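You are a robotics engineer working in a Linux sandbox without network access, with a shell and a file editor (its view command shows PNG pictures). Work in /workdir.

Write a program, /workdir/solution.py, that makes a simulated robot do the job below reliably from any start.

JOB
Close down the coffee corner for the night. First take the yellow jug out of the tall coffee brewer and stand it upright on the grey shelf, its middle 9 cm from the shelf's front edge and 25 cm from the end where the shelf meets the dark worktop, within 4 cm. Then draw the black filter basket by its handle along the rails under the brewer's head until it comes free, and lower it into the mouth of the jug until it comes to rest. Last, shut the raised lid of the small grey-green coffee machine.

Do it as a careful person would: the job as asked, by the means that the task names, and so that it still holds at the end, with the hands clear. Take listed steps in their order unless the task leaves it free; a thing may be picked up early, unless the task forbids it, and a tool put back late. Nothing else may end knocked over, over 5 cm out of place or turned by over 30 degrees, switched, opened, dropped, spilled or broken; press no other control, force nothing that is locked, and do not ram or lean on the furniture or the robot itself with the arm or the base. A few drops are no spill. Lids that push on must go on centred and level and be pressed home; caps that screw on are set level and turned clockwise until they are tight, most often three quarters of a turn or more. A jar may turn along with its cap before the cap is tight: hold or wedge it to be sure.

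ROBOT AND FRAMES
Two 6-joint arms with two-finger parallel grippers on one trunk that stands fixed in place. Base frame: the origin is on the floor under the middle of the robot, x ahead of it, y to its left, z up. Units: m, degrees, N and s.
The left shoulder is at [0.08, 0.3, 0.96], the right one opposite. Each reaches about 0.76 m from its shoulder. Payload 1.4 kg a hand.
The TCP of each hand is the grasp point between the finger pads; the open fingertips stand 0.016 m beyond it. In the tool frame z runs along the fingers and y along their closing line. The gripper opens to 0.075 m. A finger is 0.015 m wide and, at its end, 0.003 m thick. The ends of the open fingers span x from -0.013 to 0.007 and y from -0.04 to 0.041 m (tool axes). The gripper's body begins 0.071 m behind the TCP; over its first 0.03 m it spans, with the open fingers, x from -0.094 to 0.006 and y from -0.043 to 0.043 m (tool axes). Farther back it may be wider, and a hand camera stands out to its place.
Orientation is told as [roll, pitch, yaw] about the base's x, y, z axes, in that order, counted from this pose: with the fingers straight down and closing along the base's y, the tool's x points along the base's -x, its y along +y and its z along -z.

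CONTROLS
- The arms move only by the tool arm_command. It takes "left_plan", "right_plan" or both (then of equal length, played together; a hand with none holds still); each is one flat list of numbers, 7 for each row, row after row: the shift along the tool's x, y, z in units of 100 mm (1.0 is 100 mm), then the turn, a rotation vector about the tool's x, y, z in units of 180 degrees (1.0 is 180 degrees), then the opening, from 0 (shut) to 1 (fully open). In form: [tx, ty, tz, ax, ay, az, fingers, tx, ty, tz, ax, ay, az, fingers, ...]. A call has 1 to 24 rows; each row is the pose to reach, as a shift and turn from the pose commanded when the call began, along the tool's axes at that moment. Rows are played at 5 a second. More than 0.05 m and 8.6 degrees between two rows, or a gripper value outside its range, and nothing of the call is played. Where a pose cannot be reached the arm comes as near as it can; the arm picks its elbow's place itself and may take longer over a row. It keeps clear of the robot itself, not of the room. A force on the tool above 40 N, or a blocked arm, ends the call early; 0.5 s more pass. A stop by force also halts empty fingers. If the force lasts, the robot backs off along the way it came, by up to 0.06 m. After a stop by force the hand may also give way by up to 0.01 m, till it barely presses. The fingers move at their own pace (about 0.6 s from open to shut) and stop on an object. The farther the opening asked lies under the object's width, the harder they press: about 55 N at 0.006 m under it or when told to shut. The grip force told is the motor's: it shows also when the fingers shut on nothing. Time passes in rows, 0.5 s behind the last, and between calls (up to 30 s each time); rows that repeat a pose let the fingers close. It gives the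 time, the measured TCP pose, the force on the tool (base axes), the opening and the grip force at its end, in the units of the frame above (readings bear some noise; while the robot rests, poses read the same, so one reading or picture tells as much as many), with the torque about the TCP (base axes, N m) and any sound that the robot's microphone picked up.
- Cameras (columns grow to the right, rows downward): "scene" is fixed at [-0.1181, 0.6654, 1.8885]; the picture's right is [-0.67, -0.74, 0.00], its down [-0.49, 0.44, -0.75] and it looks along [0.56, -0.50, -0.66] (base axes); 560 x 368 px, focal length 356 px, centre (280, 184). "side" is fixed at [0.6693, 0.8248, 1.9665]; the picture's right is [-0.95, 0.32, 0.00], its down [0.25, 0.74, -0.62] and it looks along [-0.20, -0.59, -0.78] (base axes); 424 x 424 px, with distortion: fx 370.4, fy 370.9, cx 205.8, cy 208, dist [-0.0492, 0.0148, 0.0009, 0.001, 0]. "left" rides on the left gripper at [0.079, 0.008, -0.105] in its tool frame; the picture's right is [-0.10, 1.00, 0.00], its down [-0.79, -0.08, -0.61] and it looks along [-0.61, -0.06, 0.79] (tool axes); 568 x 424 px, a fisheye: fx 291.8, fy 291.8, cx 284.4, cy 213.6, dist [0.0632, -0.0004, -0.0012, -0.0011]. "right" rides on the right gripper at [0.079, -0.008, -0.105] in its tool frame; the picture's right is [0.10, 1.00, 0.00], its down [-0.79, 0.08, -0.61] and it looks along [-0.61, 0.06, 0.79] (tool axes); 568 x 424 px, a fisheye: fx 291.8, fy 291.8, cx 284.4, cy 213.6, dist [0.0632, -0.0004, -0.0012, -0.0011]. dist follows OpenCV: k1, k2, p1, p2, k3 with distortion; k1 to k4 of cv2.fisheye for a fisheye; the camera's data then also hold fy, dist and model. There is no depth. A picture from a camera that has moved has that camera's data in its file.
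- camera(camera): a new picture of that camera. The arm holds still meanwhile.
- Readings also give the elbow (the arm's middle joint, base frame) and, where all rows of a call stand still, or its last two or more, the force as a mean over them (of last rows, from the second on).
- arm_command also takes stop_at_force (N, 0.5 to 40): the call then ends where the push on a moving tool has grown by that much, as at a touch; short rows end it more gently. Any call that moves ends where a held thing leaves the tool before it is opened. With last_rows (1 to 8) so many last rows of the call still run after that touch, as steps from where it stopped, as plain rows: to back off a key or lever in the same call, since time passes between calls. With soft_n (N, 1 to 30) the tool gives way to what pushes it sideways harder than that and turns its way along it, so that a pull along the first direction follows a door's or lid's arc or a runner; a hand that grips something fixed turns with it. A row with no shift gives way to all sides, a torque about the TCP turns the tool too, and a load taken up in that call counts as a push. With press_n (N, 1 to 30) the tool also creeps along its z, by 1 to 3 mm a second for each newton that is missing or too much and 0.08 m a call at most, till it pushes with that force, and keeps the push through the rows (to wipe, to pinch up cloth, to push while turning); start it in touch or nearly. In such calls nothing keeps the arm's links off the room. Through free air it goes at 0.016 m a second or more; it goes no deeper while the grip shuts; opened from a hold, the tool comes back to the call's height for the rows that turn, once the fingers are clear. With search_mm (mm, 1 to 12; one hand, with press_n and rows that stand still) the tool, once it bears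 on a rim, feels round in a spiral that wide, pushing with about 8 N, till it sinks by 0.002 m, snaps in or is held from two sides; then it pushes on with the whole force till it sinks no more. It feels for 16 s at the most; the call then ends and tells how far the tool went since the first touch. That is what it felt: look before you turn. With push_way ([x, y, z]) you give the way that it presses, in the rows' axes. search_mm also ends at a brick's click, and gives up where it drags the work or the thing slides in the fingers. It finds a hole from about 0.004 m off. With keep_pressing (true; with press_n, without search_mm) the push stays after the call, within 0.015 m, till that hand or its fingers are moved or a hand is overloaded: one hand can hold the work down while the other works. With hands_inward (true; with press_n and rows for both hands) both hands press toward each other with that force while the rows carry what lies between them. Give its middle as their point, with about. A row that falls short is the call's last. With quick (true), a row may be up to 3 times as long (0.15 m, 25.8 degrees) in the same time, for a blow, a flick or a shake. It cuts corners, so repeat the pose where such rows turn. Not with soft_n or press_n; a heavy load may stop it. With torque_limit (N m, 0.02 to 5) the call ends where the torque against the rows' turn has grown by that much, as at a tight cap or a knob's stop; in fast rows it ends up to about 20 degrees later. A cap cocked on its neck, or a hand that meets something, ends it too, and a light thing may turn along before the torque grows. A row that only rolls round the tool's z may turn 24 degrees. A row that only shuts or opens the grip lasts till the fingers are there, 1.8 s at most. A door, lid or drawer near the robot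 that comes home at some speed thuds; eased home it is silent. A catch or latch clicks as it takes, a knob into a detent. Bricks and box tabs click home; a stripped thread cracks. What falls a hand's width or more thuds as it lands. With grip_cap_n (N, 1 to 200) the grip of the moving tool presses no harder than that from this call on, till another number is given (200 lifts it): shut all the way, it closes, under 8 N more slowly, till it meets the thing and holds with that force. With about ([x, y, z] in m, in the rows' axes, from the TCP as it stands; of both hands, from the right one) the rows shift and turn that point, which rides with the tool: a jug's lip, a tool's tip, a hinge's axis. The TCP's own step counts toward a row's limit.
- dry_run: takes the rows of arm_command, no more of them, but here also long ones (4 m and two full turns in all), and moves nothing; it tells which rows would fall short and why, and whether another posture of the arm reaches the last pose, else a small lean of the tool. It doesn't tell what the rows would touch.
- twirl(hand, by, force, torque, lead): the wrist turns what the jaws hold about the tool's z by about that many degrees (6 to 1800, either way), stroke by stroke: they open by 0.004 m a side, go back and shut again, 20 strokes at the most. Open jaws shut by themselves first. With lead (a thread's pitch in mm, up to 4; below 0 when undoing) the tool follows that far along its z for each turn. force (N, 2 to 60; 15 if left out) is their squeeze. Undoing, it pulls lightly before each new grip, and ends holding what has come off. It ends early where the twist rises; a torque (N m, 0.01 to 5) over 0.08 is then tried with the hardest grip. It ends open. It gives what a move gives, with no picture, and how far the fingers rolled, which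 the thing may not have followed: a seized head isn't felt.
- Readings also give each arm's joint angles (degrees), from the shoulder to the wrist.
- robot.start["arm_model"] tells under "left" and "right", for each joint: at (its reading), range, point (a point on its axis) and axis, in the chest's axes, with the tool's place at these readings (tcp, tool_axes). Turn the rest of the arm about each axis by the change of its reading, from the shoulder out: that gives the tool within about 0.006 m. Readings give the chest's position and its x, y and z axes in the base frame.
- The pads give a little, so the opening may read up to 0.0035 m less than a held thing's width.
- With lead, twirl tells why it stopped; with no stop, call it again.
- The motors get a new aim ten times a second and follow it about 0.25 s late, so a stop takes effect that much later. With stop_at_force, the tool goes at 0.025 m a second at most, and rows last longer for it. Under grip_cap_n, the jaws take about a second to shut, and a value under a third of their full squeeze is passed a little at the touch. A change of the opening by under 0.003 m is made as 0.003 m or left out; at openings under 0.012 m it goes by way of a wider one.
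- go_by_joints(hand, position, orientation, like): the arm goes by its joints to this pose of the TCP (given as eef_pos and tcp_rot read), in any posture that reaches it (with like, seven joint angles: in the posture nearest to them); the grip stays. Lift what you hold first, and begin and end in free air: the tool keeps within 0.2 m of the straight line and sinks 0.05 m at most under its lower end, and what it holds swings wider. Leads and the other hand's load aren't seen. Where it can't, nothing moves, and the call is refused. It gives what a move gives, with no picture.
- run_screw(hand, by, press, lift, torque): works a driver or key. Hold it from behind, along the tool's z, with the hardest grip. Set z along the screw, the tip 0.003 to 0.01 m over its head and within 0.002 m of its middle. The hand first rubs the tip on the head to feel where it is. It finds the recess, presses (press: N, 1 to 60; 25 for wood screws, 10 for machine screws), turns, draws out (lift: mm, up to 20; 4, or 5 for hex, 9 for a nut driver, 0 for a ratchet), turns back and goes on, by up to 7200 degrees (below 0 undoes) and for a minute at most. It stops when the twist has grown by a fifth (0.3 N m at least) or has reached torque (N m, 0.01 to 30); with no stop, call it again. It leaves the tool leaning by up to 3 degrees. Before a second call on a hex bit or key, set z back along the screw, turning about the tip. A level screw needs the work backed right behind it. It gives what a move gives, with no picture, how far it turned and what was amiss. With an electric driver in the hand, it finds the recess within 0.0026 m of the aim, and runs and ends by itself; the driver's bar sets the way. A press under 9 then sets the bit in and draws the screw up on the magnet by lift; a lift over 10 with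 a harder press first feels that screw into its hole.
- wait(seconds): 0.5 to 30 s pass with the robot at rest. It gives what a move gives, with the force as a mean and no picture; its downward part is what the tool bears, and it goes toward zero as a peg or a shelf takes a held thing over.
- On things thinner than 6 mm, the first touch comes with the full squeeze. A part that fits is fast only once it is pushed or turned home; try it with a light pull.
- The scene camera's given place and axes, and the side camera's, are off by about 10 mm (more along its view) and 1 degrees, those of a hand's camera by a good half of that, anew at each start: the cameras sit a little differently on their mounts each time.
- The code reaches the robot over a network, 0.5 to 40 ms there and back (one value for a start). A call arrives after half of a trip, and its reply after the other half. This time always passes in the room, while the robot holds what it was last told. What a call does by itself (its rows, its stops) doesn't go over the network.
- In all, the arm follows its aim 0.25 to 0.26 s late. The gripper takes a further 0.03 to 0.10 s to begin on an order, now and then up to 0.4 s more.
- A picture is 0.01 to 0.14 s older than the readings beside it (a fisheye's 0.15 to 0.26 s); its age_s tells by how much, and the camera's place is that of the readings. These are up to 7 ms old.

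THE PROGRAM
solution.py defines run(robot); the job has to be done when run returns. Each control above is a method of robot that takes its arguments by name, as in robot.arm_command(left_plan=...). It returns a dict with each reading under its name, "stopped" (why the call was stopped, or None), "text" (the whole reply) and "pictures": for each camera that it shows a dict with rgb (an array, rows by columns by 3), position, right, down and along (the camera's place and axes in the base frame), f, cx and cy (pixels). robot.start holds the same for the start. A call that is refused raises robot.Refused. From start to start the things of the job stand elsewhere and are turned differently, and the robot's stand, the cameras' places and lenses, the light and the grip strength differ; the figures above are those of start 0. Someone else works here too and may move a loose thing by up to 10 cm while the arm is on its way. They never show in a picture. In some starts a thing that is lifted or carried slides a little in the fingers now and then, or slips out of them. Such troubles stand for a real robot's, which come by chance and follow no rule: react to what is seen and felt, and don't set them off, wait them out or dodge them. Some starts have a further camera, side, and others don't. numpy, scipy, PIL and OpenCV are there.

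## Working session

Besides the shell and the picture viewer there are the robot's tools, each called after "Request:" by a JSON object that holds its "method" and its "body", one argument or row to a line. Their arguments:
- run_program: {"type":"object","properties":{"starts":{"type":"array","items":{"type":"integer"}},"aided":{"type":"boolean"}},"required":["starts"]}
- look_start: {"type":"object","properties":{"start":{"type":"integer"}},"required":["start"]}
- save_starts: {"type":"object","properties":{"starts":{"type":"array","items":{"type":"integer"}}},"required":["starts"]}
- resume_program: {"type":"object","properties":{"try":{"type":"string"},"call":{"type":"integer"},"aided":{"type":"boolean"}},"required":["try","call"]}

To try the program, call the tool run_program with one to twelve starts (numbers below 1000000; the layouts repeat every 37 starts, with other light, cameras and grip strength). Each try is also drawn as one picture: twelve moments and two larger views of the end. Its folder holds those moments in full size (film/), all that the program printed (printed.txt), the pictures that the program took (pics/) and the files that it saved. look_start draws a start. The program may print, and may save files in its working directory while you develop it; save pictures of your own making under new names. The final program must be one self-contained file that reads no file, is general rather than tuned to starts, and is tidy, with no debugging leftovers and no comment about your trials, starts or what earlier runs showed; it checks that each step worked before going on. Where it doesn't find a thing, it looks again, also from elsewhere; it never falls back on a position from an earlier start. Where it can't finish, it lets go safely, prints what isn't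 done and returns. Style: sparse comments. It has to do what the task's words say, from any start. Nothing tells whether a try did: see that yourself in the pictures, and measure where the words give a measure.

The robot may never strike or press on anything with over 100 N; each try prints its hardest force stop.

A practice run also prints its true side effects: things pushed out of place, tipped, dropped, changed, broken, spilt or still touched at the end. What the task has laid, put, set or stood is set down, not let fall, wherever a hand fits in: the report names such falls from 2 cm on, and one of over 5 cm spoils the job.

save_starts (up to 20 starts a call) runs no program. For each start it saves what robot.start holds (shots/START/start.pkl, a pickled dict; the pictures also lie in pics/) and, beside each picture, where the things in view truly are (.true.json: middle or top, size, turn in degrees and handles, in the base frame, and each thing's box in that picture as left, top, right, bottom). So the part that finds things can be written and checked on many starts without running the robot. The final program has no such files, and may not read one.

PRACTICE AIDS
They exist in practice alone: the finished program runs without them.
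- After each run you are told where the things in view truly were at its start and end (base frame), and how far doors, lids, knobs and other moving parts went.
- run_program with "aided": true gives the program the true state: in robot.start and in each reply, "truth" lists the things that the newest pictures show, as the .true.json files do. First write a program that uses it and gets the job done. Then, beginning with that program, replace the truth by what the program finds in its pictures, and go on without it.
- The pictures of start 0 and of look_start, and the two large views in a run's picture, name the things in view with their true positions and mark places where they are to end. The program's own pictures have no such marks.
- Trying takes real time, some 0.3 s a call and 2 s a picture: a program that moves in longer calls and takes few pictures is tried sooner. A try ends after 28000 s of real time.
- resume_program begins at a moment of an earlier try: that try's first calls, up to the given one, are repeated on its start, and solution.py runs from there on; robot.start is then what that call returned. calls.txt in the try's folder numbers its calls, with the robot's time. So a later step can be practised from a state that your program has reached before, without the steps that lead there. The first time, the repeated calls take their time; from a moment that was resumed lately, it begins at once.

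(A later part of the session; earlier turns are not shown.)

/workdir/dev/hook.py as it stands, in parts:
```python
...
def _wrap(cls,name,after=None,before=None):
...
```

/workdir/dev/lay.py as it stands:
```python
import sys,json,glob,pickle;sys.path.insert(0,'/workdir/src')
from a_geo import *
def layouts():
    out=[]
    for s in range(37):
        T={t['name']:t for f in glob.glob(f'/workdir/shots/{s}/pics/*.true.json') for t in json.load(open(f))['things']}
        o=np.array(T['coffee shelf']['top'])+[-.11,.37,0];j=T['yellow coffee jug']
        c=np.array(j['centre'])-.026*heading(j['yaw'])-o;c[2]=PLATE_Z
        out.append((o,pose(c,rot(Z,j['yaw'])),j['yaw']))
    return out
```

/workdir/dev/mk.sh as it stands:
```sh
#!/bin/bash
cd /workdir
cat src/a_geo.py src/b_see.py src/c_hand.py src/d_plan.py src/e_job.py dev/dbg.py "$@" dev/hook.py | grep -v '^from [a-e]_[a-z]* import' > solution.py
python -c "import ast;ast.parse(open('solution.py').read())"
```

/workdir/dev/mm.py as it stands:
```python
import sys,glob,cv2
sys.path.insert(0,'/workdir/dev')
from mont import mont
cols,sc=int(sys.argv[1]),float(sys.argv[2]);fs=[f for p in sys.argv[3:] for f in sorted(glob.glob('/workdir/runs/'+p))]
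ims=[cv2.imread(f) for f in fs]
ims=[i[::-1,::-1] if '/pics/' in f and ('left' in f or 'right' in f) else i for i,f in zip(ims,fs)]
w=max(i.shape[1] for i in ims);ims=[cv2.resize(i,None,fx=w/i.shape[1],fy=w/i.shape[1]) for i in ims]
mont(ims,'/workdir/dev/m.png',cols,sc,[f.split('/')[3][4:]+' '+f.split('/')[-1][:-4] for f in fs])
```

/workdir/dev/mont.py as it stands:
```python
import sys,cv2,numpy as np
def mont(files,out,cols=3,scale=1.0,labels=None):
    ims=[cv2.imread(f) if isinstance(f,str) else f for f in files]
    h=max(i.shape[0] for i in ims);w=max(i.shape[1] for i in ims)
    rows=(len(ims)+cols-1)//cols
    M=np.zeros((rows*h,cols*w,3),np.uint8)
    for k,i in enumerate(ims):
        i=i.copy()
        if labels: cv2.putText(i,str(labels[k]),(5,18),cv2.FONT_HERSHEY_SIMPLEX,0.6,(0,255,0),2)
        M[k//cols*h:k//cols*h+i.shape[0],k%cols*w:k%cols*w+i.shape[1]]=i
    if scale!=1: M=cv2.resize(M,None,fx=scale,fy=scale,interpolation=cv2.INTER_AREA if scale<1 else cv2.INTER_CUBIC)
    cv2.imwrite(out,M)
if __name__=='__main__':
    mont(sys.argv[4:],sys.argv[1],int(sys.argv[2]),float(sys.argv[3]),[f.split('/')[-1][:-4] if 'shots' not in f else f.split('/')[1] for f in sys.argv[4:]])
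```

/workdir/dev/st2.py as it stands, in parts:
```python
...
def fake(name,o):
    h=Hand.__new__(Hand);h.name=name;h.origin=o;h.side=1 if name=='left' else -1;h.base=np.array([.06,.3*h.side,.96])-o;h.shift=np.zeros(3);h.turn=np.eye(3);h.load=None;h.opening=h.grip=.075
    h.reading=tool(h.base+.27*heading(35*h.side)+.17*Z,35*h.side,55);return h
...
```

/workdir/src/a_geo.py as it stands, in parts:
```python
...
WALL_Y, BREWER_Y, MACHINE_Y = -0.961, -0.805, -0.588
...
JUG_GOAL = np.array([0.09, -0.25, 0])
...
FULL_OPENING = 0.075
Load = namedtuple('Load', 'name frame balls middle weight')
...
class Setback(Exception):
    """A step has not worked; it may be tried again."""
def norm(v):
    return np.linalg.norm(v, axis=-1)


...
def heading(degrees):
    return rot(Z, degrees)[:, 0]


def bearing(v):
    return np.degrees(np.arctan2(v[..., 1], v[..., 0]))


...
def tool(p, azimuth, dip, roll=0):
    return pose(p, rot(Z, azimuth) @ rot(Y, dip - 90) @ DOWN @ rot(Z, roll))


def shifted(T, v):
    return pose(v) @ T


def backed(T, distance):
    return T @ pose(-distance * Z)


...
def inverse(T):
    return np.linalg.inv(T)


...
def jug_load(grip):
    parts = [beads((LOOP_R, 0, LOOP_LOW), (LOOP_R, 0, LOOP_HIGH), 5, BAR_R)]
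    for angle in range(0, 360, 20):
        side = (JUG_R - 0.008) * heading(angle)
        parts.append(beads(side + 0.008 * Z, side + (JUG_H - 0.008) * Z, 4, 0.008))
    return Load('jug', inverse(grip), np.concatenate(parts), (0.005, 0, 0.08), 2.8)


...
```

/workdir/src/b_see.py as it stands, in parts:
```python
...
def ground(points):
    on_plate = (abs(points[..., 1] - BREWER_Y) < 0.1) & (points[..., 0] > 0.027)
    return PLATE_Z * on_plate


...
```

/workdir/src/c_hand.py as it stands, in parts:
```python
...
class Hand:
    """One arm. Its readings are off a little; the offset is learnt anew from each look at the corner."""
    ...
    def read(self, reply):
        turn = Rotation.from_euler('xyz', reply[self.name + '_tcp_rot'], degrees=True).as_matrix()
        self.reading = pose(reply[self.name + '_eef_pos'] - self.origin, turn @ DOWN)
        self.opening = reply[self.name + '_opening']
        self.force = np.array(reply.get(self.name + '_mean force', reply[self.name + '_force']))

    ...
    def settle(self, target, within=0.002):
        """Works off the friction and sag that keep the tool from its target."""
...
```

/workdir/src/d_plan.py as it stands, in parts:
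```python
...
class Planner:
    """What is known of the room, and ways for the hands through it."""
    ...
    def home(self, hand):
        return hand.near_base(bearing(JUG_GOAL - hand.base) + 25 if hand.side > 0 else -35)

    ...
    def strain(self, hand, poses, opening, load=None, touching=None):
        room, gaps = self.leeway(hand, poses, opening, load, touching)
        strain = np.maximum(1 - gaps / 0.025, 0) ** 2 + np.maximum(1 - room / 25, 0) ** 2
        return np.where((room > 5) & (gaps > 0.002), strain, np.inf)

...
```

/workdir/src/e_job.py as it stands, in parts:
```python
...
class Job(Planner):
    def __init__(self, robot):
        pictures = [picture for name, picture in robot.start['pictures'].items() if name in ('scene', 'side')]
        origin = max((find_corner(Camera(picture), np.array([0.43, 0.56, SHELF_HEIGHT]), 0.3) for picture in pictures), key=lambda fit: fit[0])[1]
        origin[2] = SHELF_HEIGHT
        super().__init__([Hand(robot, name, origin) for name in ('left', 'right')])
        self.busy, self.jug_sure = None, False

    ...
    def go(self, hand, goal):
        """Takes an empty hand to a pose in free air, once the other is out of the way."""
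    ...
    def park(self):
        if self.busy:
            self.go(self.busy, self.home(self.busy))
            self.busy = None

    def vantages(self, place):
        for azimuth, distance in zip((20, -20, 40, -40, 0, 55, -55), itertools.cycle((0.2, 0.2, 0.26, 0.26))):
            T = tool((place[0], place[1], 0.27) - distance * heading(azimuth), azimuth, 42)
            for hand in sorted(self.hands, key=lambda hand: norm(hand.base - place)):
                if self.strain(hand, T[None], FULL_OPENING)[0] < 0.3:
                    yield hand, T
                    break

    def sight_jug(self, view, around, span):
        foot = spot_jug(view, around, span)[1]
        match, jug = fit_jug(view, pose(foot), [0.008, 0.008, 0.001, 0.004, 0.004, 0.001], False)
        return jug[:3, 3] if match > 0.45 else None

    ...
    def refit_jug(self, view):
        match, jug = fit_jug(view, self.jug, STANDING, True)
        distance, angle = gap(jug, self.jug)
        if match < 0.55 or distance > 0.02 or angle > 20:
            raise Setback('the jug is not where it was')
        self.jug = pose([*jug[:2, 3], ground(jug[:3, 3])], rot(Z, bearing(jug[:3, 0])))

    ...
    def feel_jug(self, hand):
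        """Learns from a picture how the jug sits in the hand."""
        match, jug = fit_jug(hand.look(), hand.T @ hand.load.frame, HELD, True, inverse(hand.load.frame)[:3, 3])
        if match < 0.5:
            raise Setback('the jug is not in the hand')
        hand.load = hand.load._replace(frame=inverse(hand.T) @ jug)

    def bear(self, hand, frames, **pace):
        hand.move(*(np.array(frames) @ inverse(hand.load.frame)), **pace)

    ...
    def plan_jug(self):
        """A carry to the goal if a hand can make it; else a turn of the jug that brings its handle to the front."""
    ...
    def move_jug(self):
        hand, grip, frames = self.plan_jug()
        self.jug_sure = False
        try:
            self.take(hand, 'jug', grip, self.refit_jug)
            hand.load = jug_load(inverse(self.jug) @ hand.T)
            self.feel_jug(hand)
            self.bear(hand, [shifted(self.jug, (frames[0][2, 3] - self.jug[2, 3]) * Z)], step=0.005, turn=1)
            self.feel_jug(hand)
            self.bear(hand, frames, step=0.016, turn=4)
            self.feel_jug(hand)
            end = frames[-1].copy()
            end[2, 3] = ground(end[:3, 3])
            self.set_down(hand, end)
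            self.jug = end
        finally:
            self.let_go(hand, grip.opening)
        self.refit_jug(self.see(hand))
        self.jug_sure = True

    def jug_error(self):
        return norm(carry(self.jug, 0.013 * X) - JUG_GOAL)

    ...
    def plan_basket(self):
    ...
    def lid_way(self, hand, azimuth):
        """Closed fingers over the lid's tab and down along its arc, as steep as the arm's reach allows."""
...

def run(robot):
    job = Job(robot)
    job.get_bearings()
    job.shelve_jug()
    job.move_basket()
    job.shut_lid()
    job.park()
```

```bash
cd /workdir; python - <<'E'
s=open('src/e_job.py').read()
a=s.index('    def vantages');b=s.index('    def sight_jug')
s=s[:a]+'''    def vantages(self, place):
        hands = sorted(self.hands, key=lambda hand: norm(hand.base - place))
        for azimuth, distance in zip((20, -20, 40, -40, 0, 0), (0.2, 0.2, 0.24, 0.24, 0.2, 0.26)):
            poses = [tool((*place[:2], 0.1 + 0.004 * dip) - distance * heading(azimuth), azimuth, dip) for dip in (42, 35, 28)]
            yield from itertools.islice(((hand, T) for hand in hands for T in poses if self.strain(hand, T[None], FULL_OPENING)[0] < 0.4), 1)

'''+s[b:]
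open('src/e_job.py','w').write(s)
E
cd dev; cat > t4.py <<'E'
from st2 import *
import e_job
from e_job import *
np.set_printoptions(precision=2,suppress=True)
def ang(T): return np.round([bearing(T[:3,2]),-np.degrees(np.arcsin(T[2,2]))]).astype(int).tolist()
for s,(o,J,yaw) in enumerate(layouts()):
    if len(sys.argv)>1 and str(s) not in sys.argv: continue
    P=Job.__new__(Job);Planner.__init__(P,[fake('left',o),fake('right',o)]);P.busy=None;print(s,o[:2]-[.44,.67],yaw,end=': ');t0=time.time()
    for h in P.hands:
        h.reading=P.home(h)
        def mv(*way,h=h,**k):
            print(h.name[0]+str(len(way)),end=' ');h.reading=way[-1]
        h.move=mv
    try:
        for h,T in itertools.islice(P.vantages(np.array([.12,BREWER_Y,0])),2): print(ang(T),end='');P.go(h,T)
        P.jug=J
        while P.jug_error()>.02:
            h,g,fr=P.plan_jug();h.opening=h.grip=g.opening;print('|',end='');P.go(h,P.jug@g.way[0]);P.jug=fr[-1].copy();P.jug[2,3]=ground(P.jug[:3,3]);h.reading=P.jug@g.way[0]
        for h,T in itertools.islice(P.vantages(JUG_GOAL),1): print(ang(T),end='');P.go(h,T)
        h,g,dr,fr=P.plan_basket();print('|B',ang(g.way[-1]),round(bearing(fr[-1][:3,0])-bearing(P.jug[:3,0])),end='');P.go(h,P.basket@g.way[0]);P.basket=fr[-1];h.reading=P.basket@g.way[0]
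        options=[]
        for hand, azimuth in itertools.product(P.hands, range(-40, 41, 10)):
            way = P.lid_way(hand, azimuth)
            options.append((P.strain(hand, np.array(way), 0, touching='lid').sum() + 3 * way[2][2, 2], hand, azimuth))
        cost, hand, azimuth = min(options, key=lambda option: option[0]);way=P.lid_way(hand,azimuth)
        print('|L',round(cost,1),ang(way[2]),ang(way[-1]),end='');P.go(hand,way[0]);P.lid=0;hand.reading=shifted(backed(way[-1],.1),.02*Z);P.park()
    except Setback as e: print('!!',e,end='')
    print(round(time.time()-t0,1))
E
python t4.py
```

```text
0 [ 0. -0.] 88.0: [20, 42]r1 [-20, 28]r1 |r1 l2 [20, 42]l1 |B [0, -15] -58l1 |L 2.8 [-10, -6] [-10, 26]l2 l1 3.0
1 [ 0.  -0.1] 25.0: [20, 42]r1 [-20, 35]r1 |r1 |r2 l1 [20, 42]l1 |B [0, 5] -52l1 r1 |L 2.8 [20, -12] [20, 22]r1 r1 2.7
2 [ 0.  -0.1] 14.0: [20, 42]r1 [-20, 35]r1 |r1 |r1 l1 [20, 42]l1 |B [0, 5] -41l1 r1 |L 2.8 [20, -12] [20, 22]r1 r1 2.5
3 [ 0.  -0.2] -76.0: [20, 42]r1 [-20, 42]r1 |r1 [20, 35]r1 l1 |B [0, 5] 109l1 r1 |L 2.5 [10, -4] [10, 28]r2 r1 1.1
4 [ 0.  -0.1] 0.0: [20, 42]r1 [-20, 35]r1 |r1 |r2 |r1 l1 [20, 42]l1 |B [0, 0] -107l1 r1 |L 2.8 [20, -12] [20, 22]r1 r1 4.3
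5 [ 0.  -0.1] 23.0: [20, 42]r1 [-20, 35]r1 |r1 |r1 l1 [20, 42]l1 |B [0, 5] -50l1 r1 |L 2.8 [20, -12] [20, 22]r1 r1 2.5
6 [ 0.  -0.1] 22.0: [20, 42]r1 [-20, 35]r1 |r1 |r1 l1 [20, 42]l1 |B [0, 5] -42l1 r1 |L 2.8 [20, -12] [20, 22]r1 r1 2.5
7 [ 0.  -0.1] 15.0: [20, 42]r1 [-20, 35]r1 |r1 |r1 l1 [20, 42]l1 |B [0, 5] -42l1 r1 |L 2.8 [20, -12] [20, 22]r1 r1 2.5
8 [ 0. -0.] -77.0: [20, 42]r1 [-20, 28]r1 |r1 |r1 l1 [20, 42]l1 |B [0, -15] 127l1 |L 2.8 [-10, -6] [-10, 26]l2 l1 4.0
9 [ 0.  -0.1] 91.0: [20, 42]r1 [-20, 35]r1 |r1 l1 [20, 42]l1 |B [0, 5] -41l1 r2 |L 2.8 [20, -12] [20, 22]r2 r1 2.2
10 [ 0.  -0.1] -89.0: [20, 42]r1 [-20, 35]r1 |r1 [20, 42]r1 l1 |B [0, 0] 129l1 r1 |L 2.8 [20, -12] [20, 22]r1 r1 1.3
11 [ 0.  -0.1] -111.0: [20, 42]r1 [-20, 35]r1 |r1 [20, 42]r1 l1 |B [0, 0] 151l1 r1 |L 2.8 [20, -12] [20, 22]r1 r1 1.3
12 [ 0.  -0.2] -165.0: [20, 42]r1 [-20, 42]r1 |r1 [20, 35]r1 l1 |B [0, 5] 135l1 r1 |L 2.5 [10, -4] [10, 28]r2 r1 1.4
13 [ 0.  -0.1] -90.0: [20, 42]r1 [-20, 35]r1 |r1 |r1 l1 [20, 42]l1 |B [0, 0] 187l1 r1 |L 2.8 [20, -12] [20, 22]r1 r1 2.9
14 [ 0.  -0.1] -91.0: [20, 42]r1 [-20, 35]r1 |r1 [20, 42]r1 l1 |B [0, 0] 121l1 r1 |L 2.8 [20, -12] [20, 22]r1 r1 1.2
15 [ 0.  -0.1] -67.0: [20, 42]r1 [-20, 35]r1 |r2 |r1 [20, 42]r1 l1 |B [0, 0] 147l1 r1 |L 2.8 [20, -12] [20, 22]r1 r1 2.5
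16 [ 0.   -0.15] 176.0: [20, 42]r1 [-20, 42]r1 |r1 l1 [20, 35]l1 |B [0, 5] 177l1 r2 |L 2.8 [20, -6] [20, 26]r2 r2 2.4
17 [ 0.  -0.1] 19.0: [20, 42]r1 [-20, 35]r1 |r1 |r1 l1 [20, 42]l1 |B [0, 5] -39l1 r1 |L 2.8 [20, -12] [20, 22]r1 r1 2.5
18 [ 0.   -0.05] 59.0: [20, 42]r1 [-20, 35]r1 |r2 |r1 l1 [20, 42]l2 |B [-60, 0] -19l1 |L 2.7 [-30, -10] [-30, 24]l2 l1 2.8
19 [ 0.  -0.2] -180.0: [20, 42]r1 [-20, 42]r1 |r1 [20, 35]r1 l1 |B [0, 5] 140l1 r1 |L 2.5 [10, -4] [10, 28]r2 r1 1.9
20 [ 0. -0.] -95.0: [20, 42]r1 [-20, 28]r1 |r1 l2 [20, 42]l1 |B [0, -15] 105l1 |L 2.8 [-10, -6] [-10, 26]l2 l1 3.1
21 [-0.05 -0.15] -96.0: [20, 42]r1 [-20, 35]r1 |r1 [20, 35]r1 l1 |B [0, 15] 146l1 r1 |L 1.9 [10, 0] [10, 30]r1 r1 1.3
22 [ 0.  -0.1] 36.0: [20, 42]r1 [-20, 35]r1 |r1 |r2 l1 [20, 42]l1 |B [0, 5] -53l1 r1 |L 2.8 [20, -12] [20, 22]r1 r1 2.7
23 [ 0.  -0.1] -162.0: [20, 42]r1 [-20, 35]r1 |r1 l1 [20, 42]l1 |B [0, 0] 175l1 r2 |L 2.8 [20, -12] [20, 22]r2 r1 2.0
24 [ 0.  -0.1] 87.0: [20, 42]r1 [-20, 35]r1 |r1 l1 [20, 42]l2 |B [0, 5] -27l1 r2 |L 2.8 [20, -12] [20, 22]r2 r1 2.0
25 [ 0.  -0.1] -5.0: [20, 42]r1 [-20, 35]r1 |r1 |r1 l1 [20, 42]l2 |B [0, 5] -25l1 r1 |L 2.8 [20, -12] [20, 22]r1 r1 2.4
26 [ 0.   -0.05] 5.0: [20, 42]r1 [-20, 35]r1 |r1 |r1 l1 [20, 42]l1 |B [-60, 0] -48l1 |L 2.7 [-30, -10] [-30, 24]l2 l1 3.3
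27 [ 0.  -0.1] 1.0: [20, 42]r1 [-20, 35]r1 |r1 |r2 |r2 [20, 42]r1 l1 |B [0, 0] 226l1 r1 |L 2.8 [20, -12] [20, 22]r1 r1 4.2
28 [ 0.  -0.1] -3.0: [20, 42]r1 [-20, 35]r1 |r1 |r2 |r1 [20, 42]r1 l1 |B [0, 0] 220l1 r1 |L 2.8 [20, -12] [20, 22]r2 r1 4.8
29 [ 0.  -0.2] 6.0: [20, 42]r1 [-20, 42]r1 |r1 |r2 [20, 35]r1 l1 |B [0, 5] -103l1 r1 |L 2.5 [10, -4] [10, 28]r2 r1 2.8
30 [-0.05 -0.15] -107.0: [20, 42]r1 [-20, 35]r1 |r1 [20, 35]r1 l1 |B [0, 15] 157l1 r1 |L 1.9 [10, 0] [10, 30]r1 r1 1.3
31 [ 0.  -0.1] -113.0: [20, 42]r1 [-20, 35]r1 |r1 [20, 42]r1 l1 |B [0, 0] 153l1 r1 |L 2.8 [20, -12] [20, 22]r1 r1 1.3
32 [ 0.   -0.15] -139.0: [20, 42]r1 [-20, 42]r1 |r1 [20, 35]r1 l1 |B [0, 5] 139l1 r1 |L 2.8 [20, -6] [20, 26]r1 r1 1.4
33 [ 0. -0.] -170.0: [20, 42]r1 [-20, 28]r1 |r1 l1 [20, 42]l1 |B [0, -15] 113l2 |L 2.8 [-10, -6] [-10, 26]!! the left hand has no free way3.2
34 [ 0.  -0.1] -28.0: [20, 42]r1 [-20, 35]r1 |r1 |r2 |r1 l1 [20, 42]l1 |B [0, 5] -59l1 r1 |L 2.8 [20, -12] [20, 22]r1 r1 3.9
35 [ 0.  -0.1] -92.0: [20, 42]r1 [-20, 35]r1 |r1 [20, 42]r1 l1 |B [0, 0] 142l1 r1 |L 2.8 [20, -12] [20, 22]r1 r1 1.3
36 [ 0.  -0.1] 166.0: [20, 42]r1 [-20, 35]r1 |r1 l1 [20, 42]l1 |B [0, 0] 177l1 r2 |L 2.8 [20, -12] [20, 22]r2 r1 2.1
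```

```bash
cd /workdir; dev/mk.sh
```

```text
(no output)
```

Request:
{"method": "run_program", "body": {
  "starts": [9],
  "aided": true
}}

```text
start 9: the program ran to its end; ended at 66 s after 33 calls; force stops 0; side effects: none; picture: runs/009_start9/film.png
truly, at the start (base frame, m): yellow coffee jug middle [0.562, -0.248, 1.023], turned 91.0 degrees; coffee shelf top [0.55, 0.2, 0.9], turned -90.0 degrees; mesh filter basket middle [0.524, -0.235, 1.273], turned -90.0 degrees; coffee pad machine lid middle [0.637, -0.018, 1.251], turned to 60.0 degrees (shut 0.0, open 95.0); filter coffee brewer cord middle [0.525, -0.353, 0.922]; filter coffee brewer plug middle [0.51, -0.375, 1.0], turned -180.0 degrees; steel airpot middle [0.684, 0.166, 1.052], turned -152.0 degrees; kitchen roll middle [0.765, 0.3, 1.027], turned -90.0 degrees; coffee pad machine brew button middle [0.516, -0.018, 1.1], slid to -0.0 (shut 0.0, open 0.004); coffee pad machine middle [0.647, -0.018, 1.035], turned -90.0 degrees
truly, at the end (base frame, m): yellow coffee jug middle [0.518, 0.335, 0.995], turned 87.0 degrees; mesh filter basket middle [0.524, -0.235, 1.273], turned -90.0 degrees; coffee pad machine lid middle [0.637, -0.018, 1.251], turned to 60.0 degrees (shut 0.0, open 95.0); filter coffee brewer plug middle [0.51, -0.375, 1.0], turned -180.0 degrees; filter coffee brewer brew button middle [0.464, -0.297, 1.392], slid to -0.0 (shut 0.0, open 0.004); kitchen roll middle [0.765, 0.3, 1.027], turned -90.0 degrees; filter coffee brewer cord middle [0.525, -0.353, 0.922]; steel airpot middle [0.684, 0.166, 1.052], turned -152.0 degrees; steel airpot lid middle [0.715, 0.163, 1.23], turned to -0.0 degrees (shut 0.0, open 105.0); coffee drawers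 top drawer middle [0.461, 0.779, 0.766], slid to 0.0 (shut 0.0, open 0.39)
truly, parts that move: coffee pad machine lid turns from 0 (shut) to 95 (open) degrees: 60 at the start, 60 to 60 on the way, 60 at the end; coffee pad machine brew button slides from 0 (shut) to 4 (open) mm: -0 at the start, -0 to -0 on the way, -0 at the end; filter coffee brewer brew button slides from 0 (shut) to 4 (open) mm: -0 at the start, -0 to -0 on the way, -0 at the end; filter coffee brewer tank lid turns from 0 (shut) to 100 (open) degrees: -0 at the start, -0 to -0 on the way, -0 at the end; steel airpot lid turns from 0 (shut) to 105 (open) degrees: -0 at the start, -0 to -0 on the way, -0 at the end; steel airpot pump button slides from 0 (shut) to 32 (open) mm: -0 at the start, -0 to -0 on the way, -0 at the end; coffee drawers top drawer slides from 0 (shut) to 390 (open) mm: 0 at the start, 0 to 0 on the way, 0 at the end
lag [-1.7  1.1  4.4] F [-1.52  1.48  0.83] tq [0.16, 0.16, 0.09] open 0.0156 51.2
-- feel_jug t 40.6
22   fit 0.82 [ 0.126 -0.844  0.03 ] yaw 94.9 tilt 1.2 toward -17 truth [ 0.121 -0.845  0.028] yaw 90.0 tilt 0
23 err [  0.6   0.  -12.6] 1.4 left p [ 0.123 -0.739  0.157] az,dip [-6.7 -0.1] lag [  1.4   0.3 -41.2] F [ 1.62 -2.   -4.57] tq [-0.03, -0.09, 0.06] open 0.0156 51.2
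-- feel_jug t 44.0
24   fit 0.82 [ 0.124 -0.844  0.032] yaw 94.4 tilt 1.3 toward -21 truth [ 0.121 -0.844  0.029] yaw 90.0 tilt 0
27 err [-1.7  0.4 -2.1] 1.6 left p [ 0.091 -0.156  0.136] az,dip [-9.7 -0. ] lag [ -3.1   0.7 -16.8] F [-1.16  0.45 -0.48] tq [0.29, 0.02, -0.03] open 0.0156 50.5
-- feel_jug t 57.4
28   fit 0.72 [ 0.089 -0.265  0.015] yaw 91.0 tilt 1.1 toward 61 truth [ 0.078 -0.26   0.017] yaw 88.0 tilt 1
-- set_down t 57.4
29 err [-1.3 -0.3 -3.9] 1.6 left p [ 0.089 -0.157  0.12 ] az,dip [-9.4  0.8] lag [ -3.1  -0.  -18.4] F [-0.2 -0.9  0. ] tq [0.25, 0.01, -0.01] open 0.0156 50.6
30 err [-1.3 -0.1 -3.8] 1.0 left p [ 0.089 -0.157  0.12 ] az,dip [-9.4  0.5] lag [-1.3 -0.1 -3.8] F [0.11 0.28 1.87] tq [0.04, 0.28, 0.0] open 0.0156 50.9
-- let_go t 60.9
31 grip 0.038 left p [ 0.089 -0.156  0.12 ] az,dip [-9.4  0.5] lag [-1.4  0.1 -3.9] F [ 0.35  0.05 -0.03] tq [0.0, 0.03, 0.03] open 0.0376 0.0
32 err [ 2.1  0.2 -2.6] 0.3 left p [ 0.012 -0.143  0.118] az,dip [-9.1  0.6] lag [ 2.1  0.2 -2.6] F [ 4.54  1.79 -1.43] tq [-0.02, 0.03, 0.06] open 0.0376 0.0
33 align left 0.64 shift [-15.1  -6.2   1.9] turn [-0.7 -0.7 -1.6]
-- refit_jug t 65.7
33   fit 0.55 [ 0.078 -0.258 -0.001] yaw 86.9 tilt 0.0 toward -157 truth [ 0.077 -0.261  0.   ] yaw 87.0 tilt 0
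  !! refit_jug the jug is not where it was
  !! move_jug the jug is not where it was
Traceback (most recent call last):
  File "solution.py", line 1275, in run
    try: (globals().get('test') or _run)(SPY)
         ~~~~~~~~~~~~~~~~~~~~~~~~~~~~~~~^^^^^
  File "solution.py", line 1192, in run
    job.shelve_jug()
    ~~~~~~~~~~~~~~^^
  File "solution.py", line 1111, in shelve_jug
    self.move_jug()
    ~~~~~~~~~~~~~^^
  File "solution.py", line 1240, in g
    try: r=f(s,*a,**k)
           ~^^^^^^^^^^
  File "solution.py", line 1099, in move_jug
    self.refit_jug(self.see(hand))
    ~~~~~~~~~~~~~~^^^^^^^^^^^^^^^^
  File "solution.py", line 1240, in g
    try: r=f(s,*a,**k)
           ~^^^^^^^^^^
  File "solution.py", line 1017, in refit_jug
    raise Setback('the jug is not where it was')
<run_path>.Setback: the jug is not where it was
```

```bash
cd /workdir; sed -n 14,50p runs/009_start9/printed.txt | cut -c1-220; cd dev; python mm.py 3 0.5 '009_start9/v01[5-9]_al*jpg' '009_start9/v0[123][0-9]_jug.jpg' '009_start9/v033_al*jpg'
```

```text
12 align right 0.62 shift [ -7.1 -10.9  -4.6] turn [-0.8  1.1  1. ]
12   fit 0.75 [ 0.121 -0.843  0.028] yaw -0.0 tilt 0.0 toward 72 truth [ 0.122 -0.844  0.028] yaw 91.0 tilt 0
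SURVEY [ 0.122 -0.844  0.028] yaw 91.5 tilt 0.0 toward 0
-- move_jug t 21.2
PLAN left bar az,dip [-8.5  0. ] roll 0.0 G [ 0.108 -0.006  0.125] -> [ 0.09  -0.263  0.015] yaw 91.5 tilt 0.0 toward 0
-- take t 21.2
-- park t 21.2
13 err [ 0.5  0.2 -0.5] 0.4 right p [-0.162 -1.01   0.25 ] az,dip [-34.9  49.7] lag [ 0.5  0.2 -0.5] F [-0.93  2.26 -5.59] tq [-0.04, -0.05, -0.06] open 0.075 0.1
14 err [0.4 2.2 2.8] 0.3 left p [ 0.046 -0.722  0.156] az,dip [-8.3  0. ] lag [0.4 2.2 2.8] F [-3.47  5.82 -0.22] tq [0.09, 0.01, 0.11] open 0.038 0.1
15 align left 0.42 shift [ -5.9 -10.7   0.8] turn [-1.5 -0.1 -0.1]
-- refit_jug t 31.3
15   fit 0.69 [ 0.125 -0.845  0.028] yaw 93.8 tilt 0.1 toward 8 truth [ 0.122 -0.844  0.028] yaw 91.0 tilt 0
16 err [0.4 1.6 5.5] 0.3 left p [ 0.044 -0.727  0.158] az,dip [-6.3 -0.2] lag [0.4 1.6 5.5] F [-4.03  7.23 -0.55] tq [-0.01, -0.02, -0.05] open 0.038 0.0
17 trim left p [ 0.044 -0.728  0.153] az,dip [-6.3  0. ] lag [1.  2.1 5.6] F [-0.42  1.87  1.78] tq [0.08, 0.06, -0.04] open 0.038 0.1
18 err [-2.2  1.4  6. ] 0.4 left p [ 0.121 -0.736  0.159] az,dip [-5.9 -0.3] lag [-2.2  1.4  6. ] F [-6.85  9.09 -1.44] tq [0.04, -0.07, 0.06] open 0.038 0.1
19 trim left p [ 0.123 -0.736  0.151] az,dip [-6.   0.2] lag [-2.6  2.2  3.7] F [-6.61  8.04 -0.31] tq [0.04, 0.01, 0.05] open 0.038 0.1
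20 trim left p [ 0.124 -0.738  0.153] az,dip [-6.4 -0. ] lag [-2.   1.   3.7] F [-5.05  6.1  -0.68] tq [0.06, 0.03, 0.02] open 0.038 0.1
21 grip 0.000 left p [ 0.124 -0.738  0.154] az,dip [-6.4 -0. ] lag [-1.7  1.1  4.4] F [-1.52  1.48  0.83] tq [0.16, 0.16, 0.09] open 0.0156 51.2
-- feel_jug t 40.6
22   fit 0.82 [ 0.126 -0.844  0.03 ] yaw 94.9 tilt 1.2 toward -17 truth [ 0.121 -0.845  0.028] yaw 90.0 tilt 0
23 err [  0.6   0.  -12.6] 1.4 left p [ 0.123 -0.739  0.157] az,dip [-6.7 -0.1] lag [  1.4   0.3 -41.2] F [ 1.62 -2.   -4.57] tq [-0.03, -0.09, 0.06] open 0.0156 51.2
-- feel_jug t 44.0
24   fit 0.82 [ 0.124 -0.844  0.032] yaw 94.4 tilt 1.3 toward -21 truth [ 0.121 -0.844  0.029] yaw 90.0 tilt 0
27 err [-1.7  0.4 -2.1] 1.6 left p [ 0.091 -0.156  0.136] az,dip [-9.7 -0. ] lag [ -3.1   0.7 -16.8] F [-1.16  0.45 -0.48] tq [0.29, 0.02, -0.03] open 0.0156 50.5
-- feel_jug t 57.4
28   fit 0.72 [ 0.089 -0.265  0.015] yaw 91.0 tilt 1.1 toward 61 truth [ 0.078 -0.26   0.017] yaw 88.0 tilt 1
-- set_down t 57.4
29 err [-1.3 -0.3 -3.9] 1.6 left p [ 0.089 -0.157  0.12 ] az,dip [-9.4  0.8] lag [ -3.1  -0.  -18.4] F [-0.2 -0.9  0. ] tq [0.25, 0.01, -0.01] open 0.0156 50.6
30 err [-1.3 -0.1 -3.8] 1.0 left p [ 0.089 -0.157  0.12 ] az,dip [-9.4  0.5] lag [-1.3 -0.1 -3.8] F [0.11 0.28 1.87] tq [0.04, 0.28, 0.0] open 0.0156 50.9
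-- let_go t 60.9
31 grip 0.038 left p [ 0.089 -0.156  0.12 ] az,dip [-9.4  0.5] lag [-1.4  0.1 -3.9] F [ 0.35  0.05 -0.03] tq [0.0, 0.03, 0.03] open 0.0376 0.0
32 err [ 2.1  0.2 -2.6] 0.3 left p [ 0.012 -0.143  0.118] az,dip [-9.1  0.6] lag [ 2.1  0.2 -2.6] F [ 4.54  1.79 -1.43] tq [-0.02, 0.03, 0.06] open 0.0376 0.0
33 align left 0.64 shift [-15.1  -6.2   1.9] turn [-0.7 -0.7 -1.6]
-- refit_jug t 65.7
33   fit 0.55 [ 0.078 -0.258 -0.001] yaw 86.9 tilt 0.0 toward -157 truth [ 0.077 -0.261  0.   ] yaw 87.0 tilt 0
  !! refit_jug the jug is not where it was
  !! move_jug the jug is not where it was
```

View /workdir/dev/m.png

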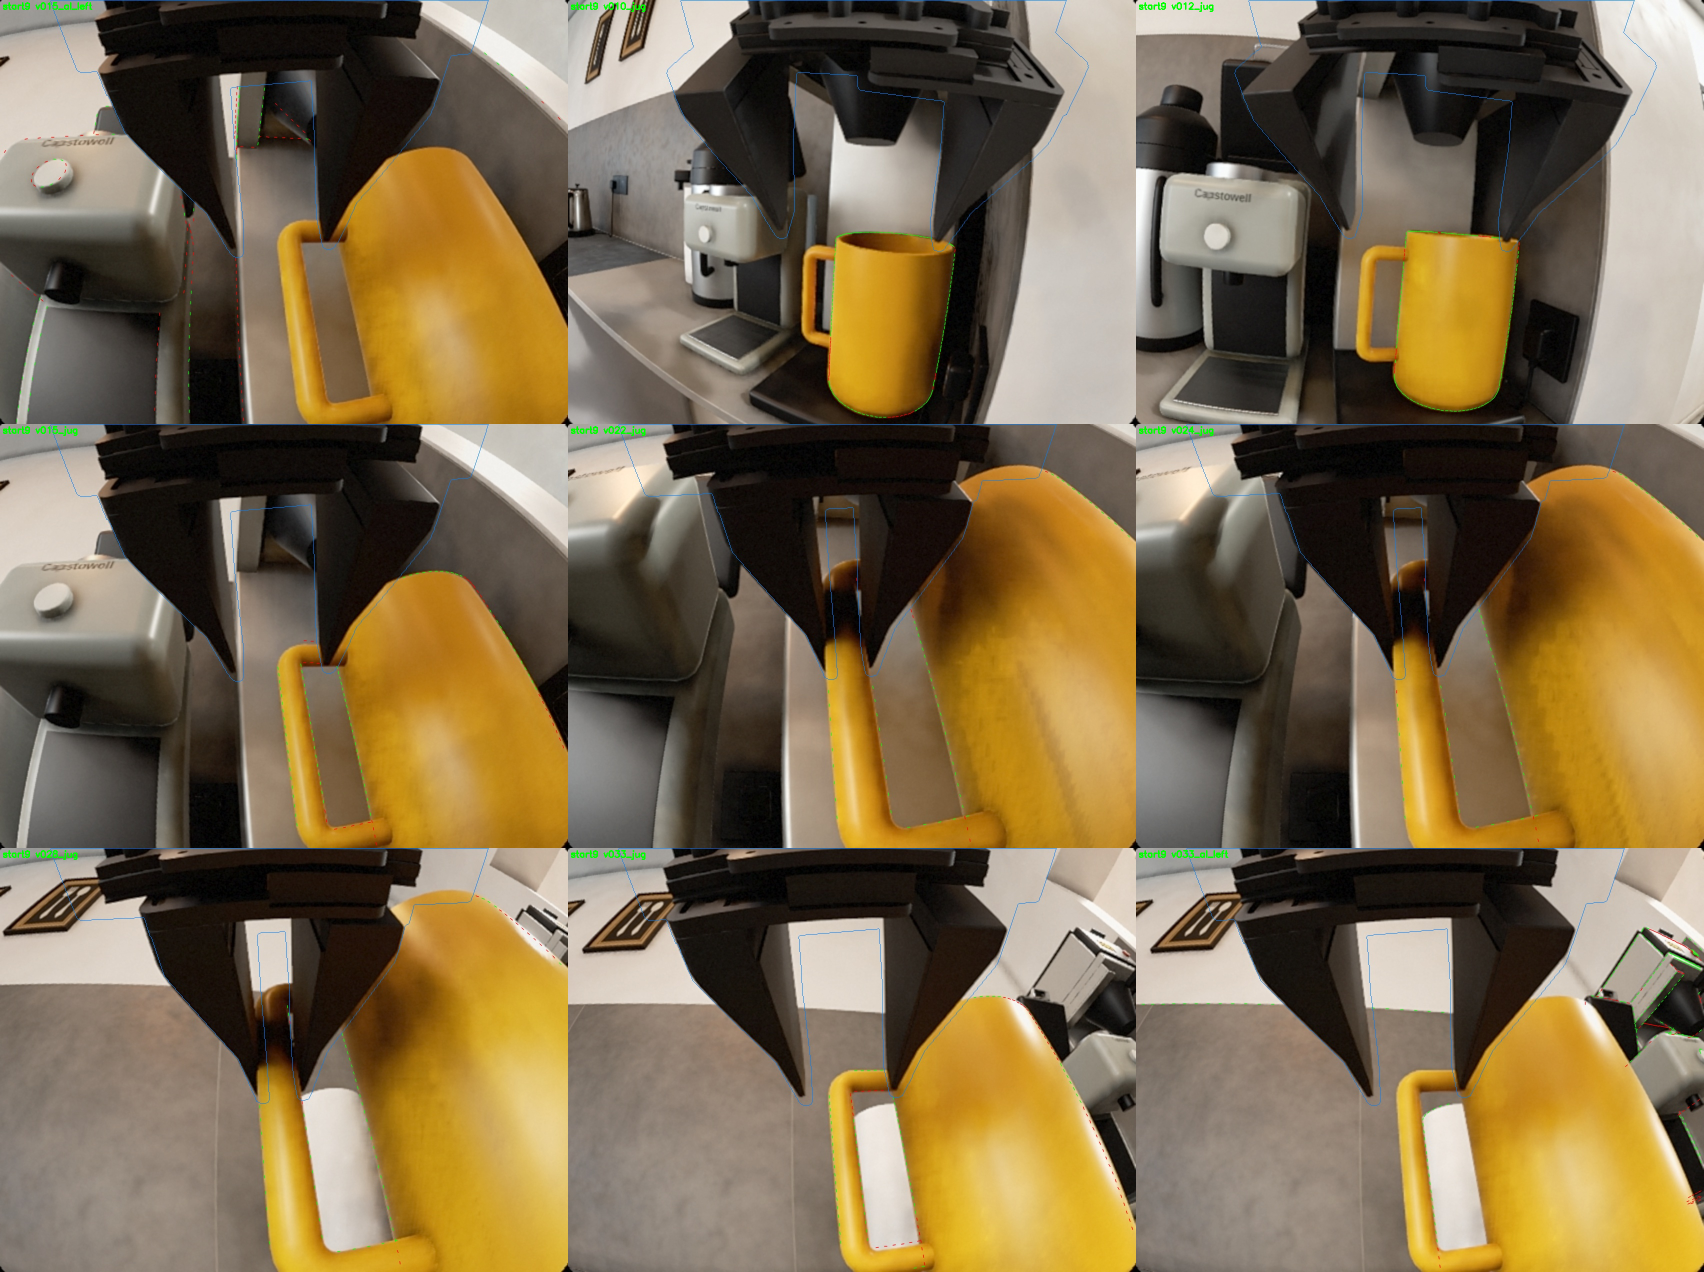

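```bash
cd /workdir; python - <<'E'
s=open('src/e_job.py').read()
s=s.replace("match < 0.55 or distance","match < 0.42 or distance").replace("if match < 0.5:\n            raise Setback('the jug is not in","if match < 0.42:\n            raise Setback('the jug is not in")
s=s.replace('''            self.feel_jug(hand)
            self.bear(hand, [shifted(self.jug, (frames[0][2, 3] - self.jug[2, 3]) * Z)], step=0.005, turn=1)
            self.feel_jug(hand)
''','''            self.feel_jug(hand)
            lifted = shifted(self.jug, (frames[0][2, 3] - self.jug[2, 3]) * Z)
            self.bear(hand, [lifted], step=0.005, turn=1)
            hand.settle(lifted @ inverse(hand.load.frame), 0.006)
''')
open('src/e_job.py','w').write(s)
s=open('src/a_geo.py').read()
s=s.replace("(0.005, 0, 0.08), 2.8)","(0.005, 0, 0.08), 3.1)")
open('src/a_geo.py','w').write(s)
s=open('dev/hook.py').read()
s=s.replace("def run(robot):",'''def _save(j,*a,**k):
    for h in j.hands: h.robot=None
    pickle.dump([[{k:(tuple(v) if isinstance(v,Load) else v) for k,v in vars(h).items()} for h in j.hands],{k:v for k,v in vars(j).items() if k not in('hands','busy','robot')},j.busy and j.busy.name],open(f'state{SPY.n:03d}.pkl','wb'))
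    for h in j.hands: h.robot=SPY
for _n in('move_jug','move_basket','shut_lid'): _wrap(Job,_n,before=_save)
def restore(path):
    hs,d,busy=pickle.load(open('/workdir/runs/'+path,'rb'));j=Job.__new__(Job);vars(j).update(d);j.hands=[];j.robot=SPY
    for v in hs:
        h=Hand.__new__(Hand);vars(h).update(v);h.robot=SPY;h.load=h.load and Load(*h.load);j.hands.append(h)
    j.busy=next((h for h in j.hands if h.name==busy),None);SPY.n=int(path[-7:-4]);return j
def run(robot):''')
open('dev/hook.py','w').write(s)
E
dev/mk.sh
```

```text
(no output)
```

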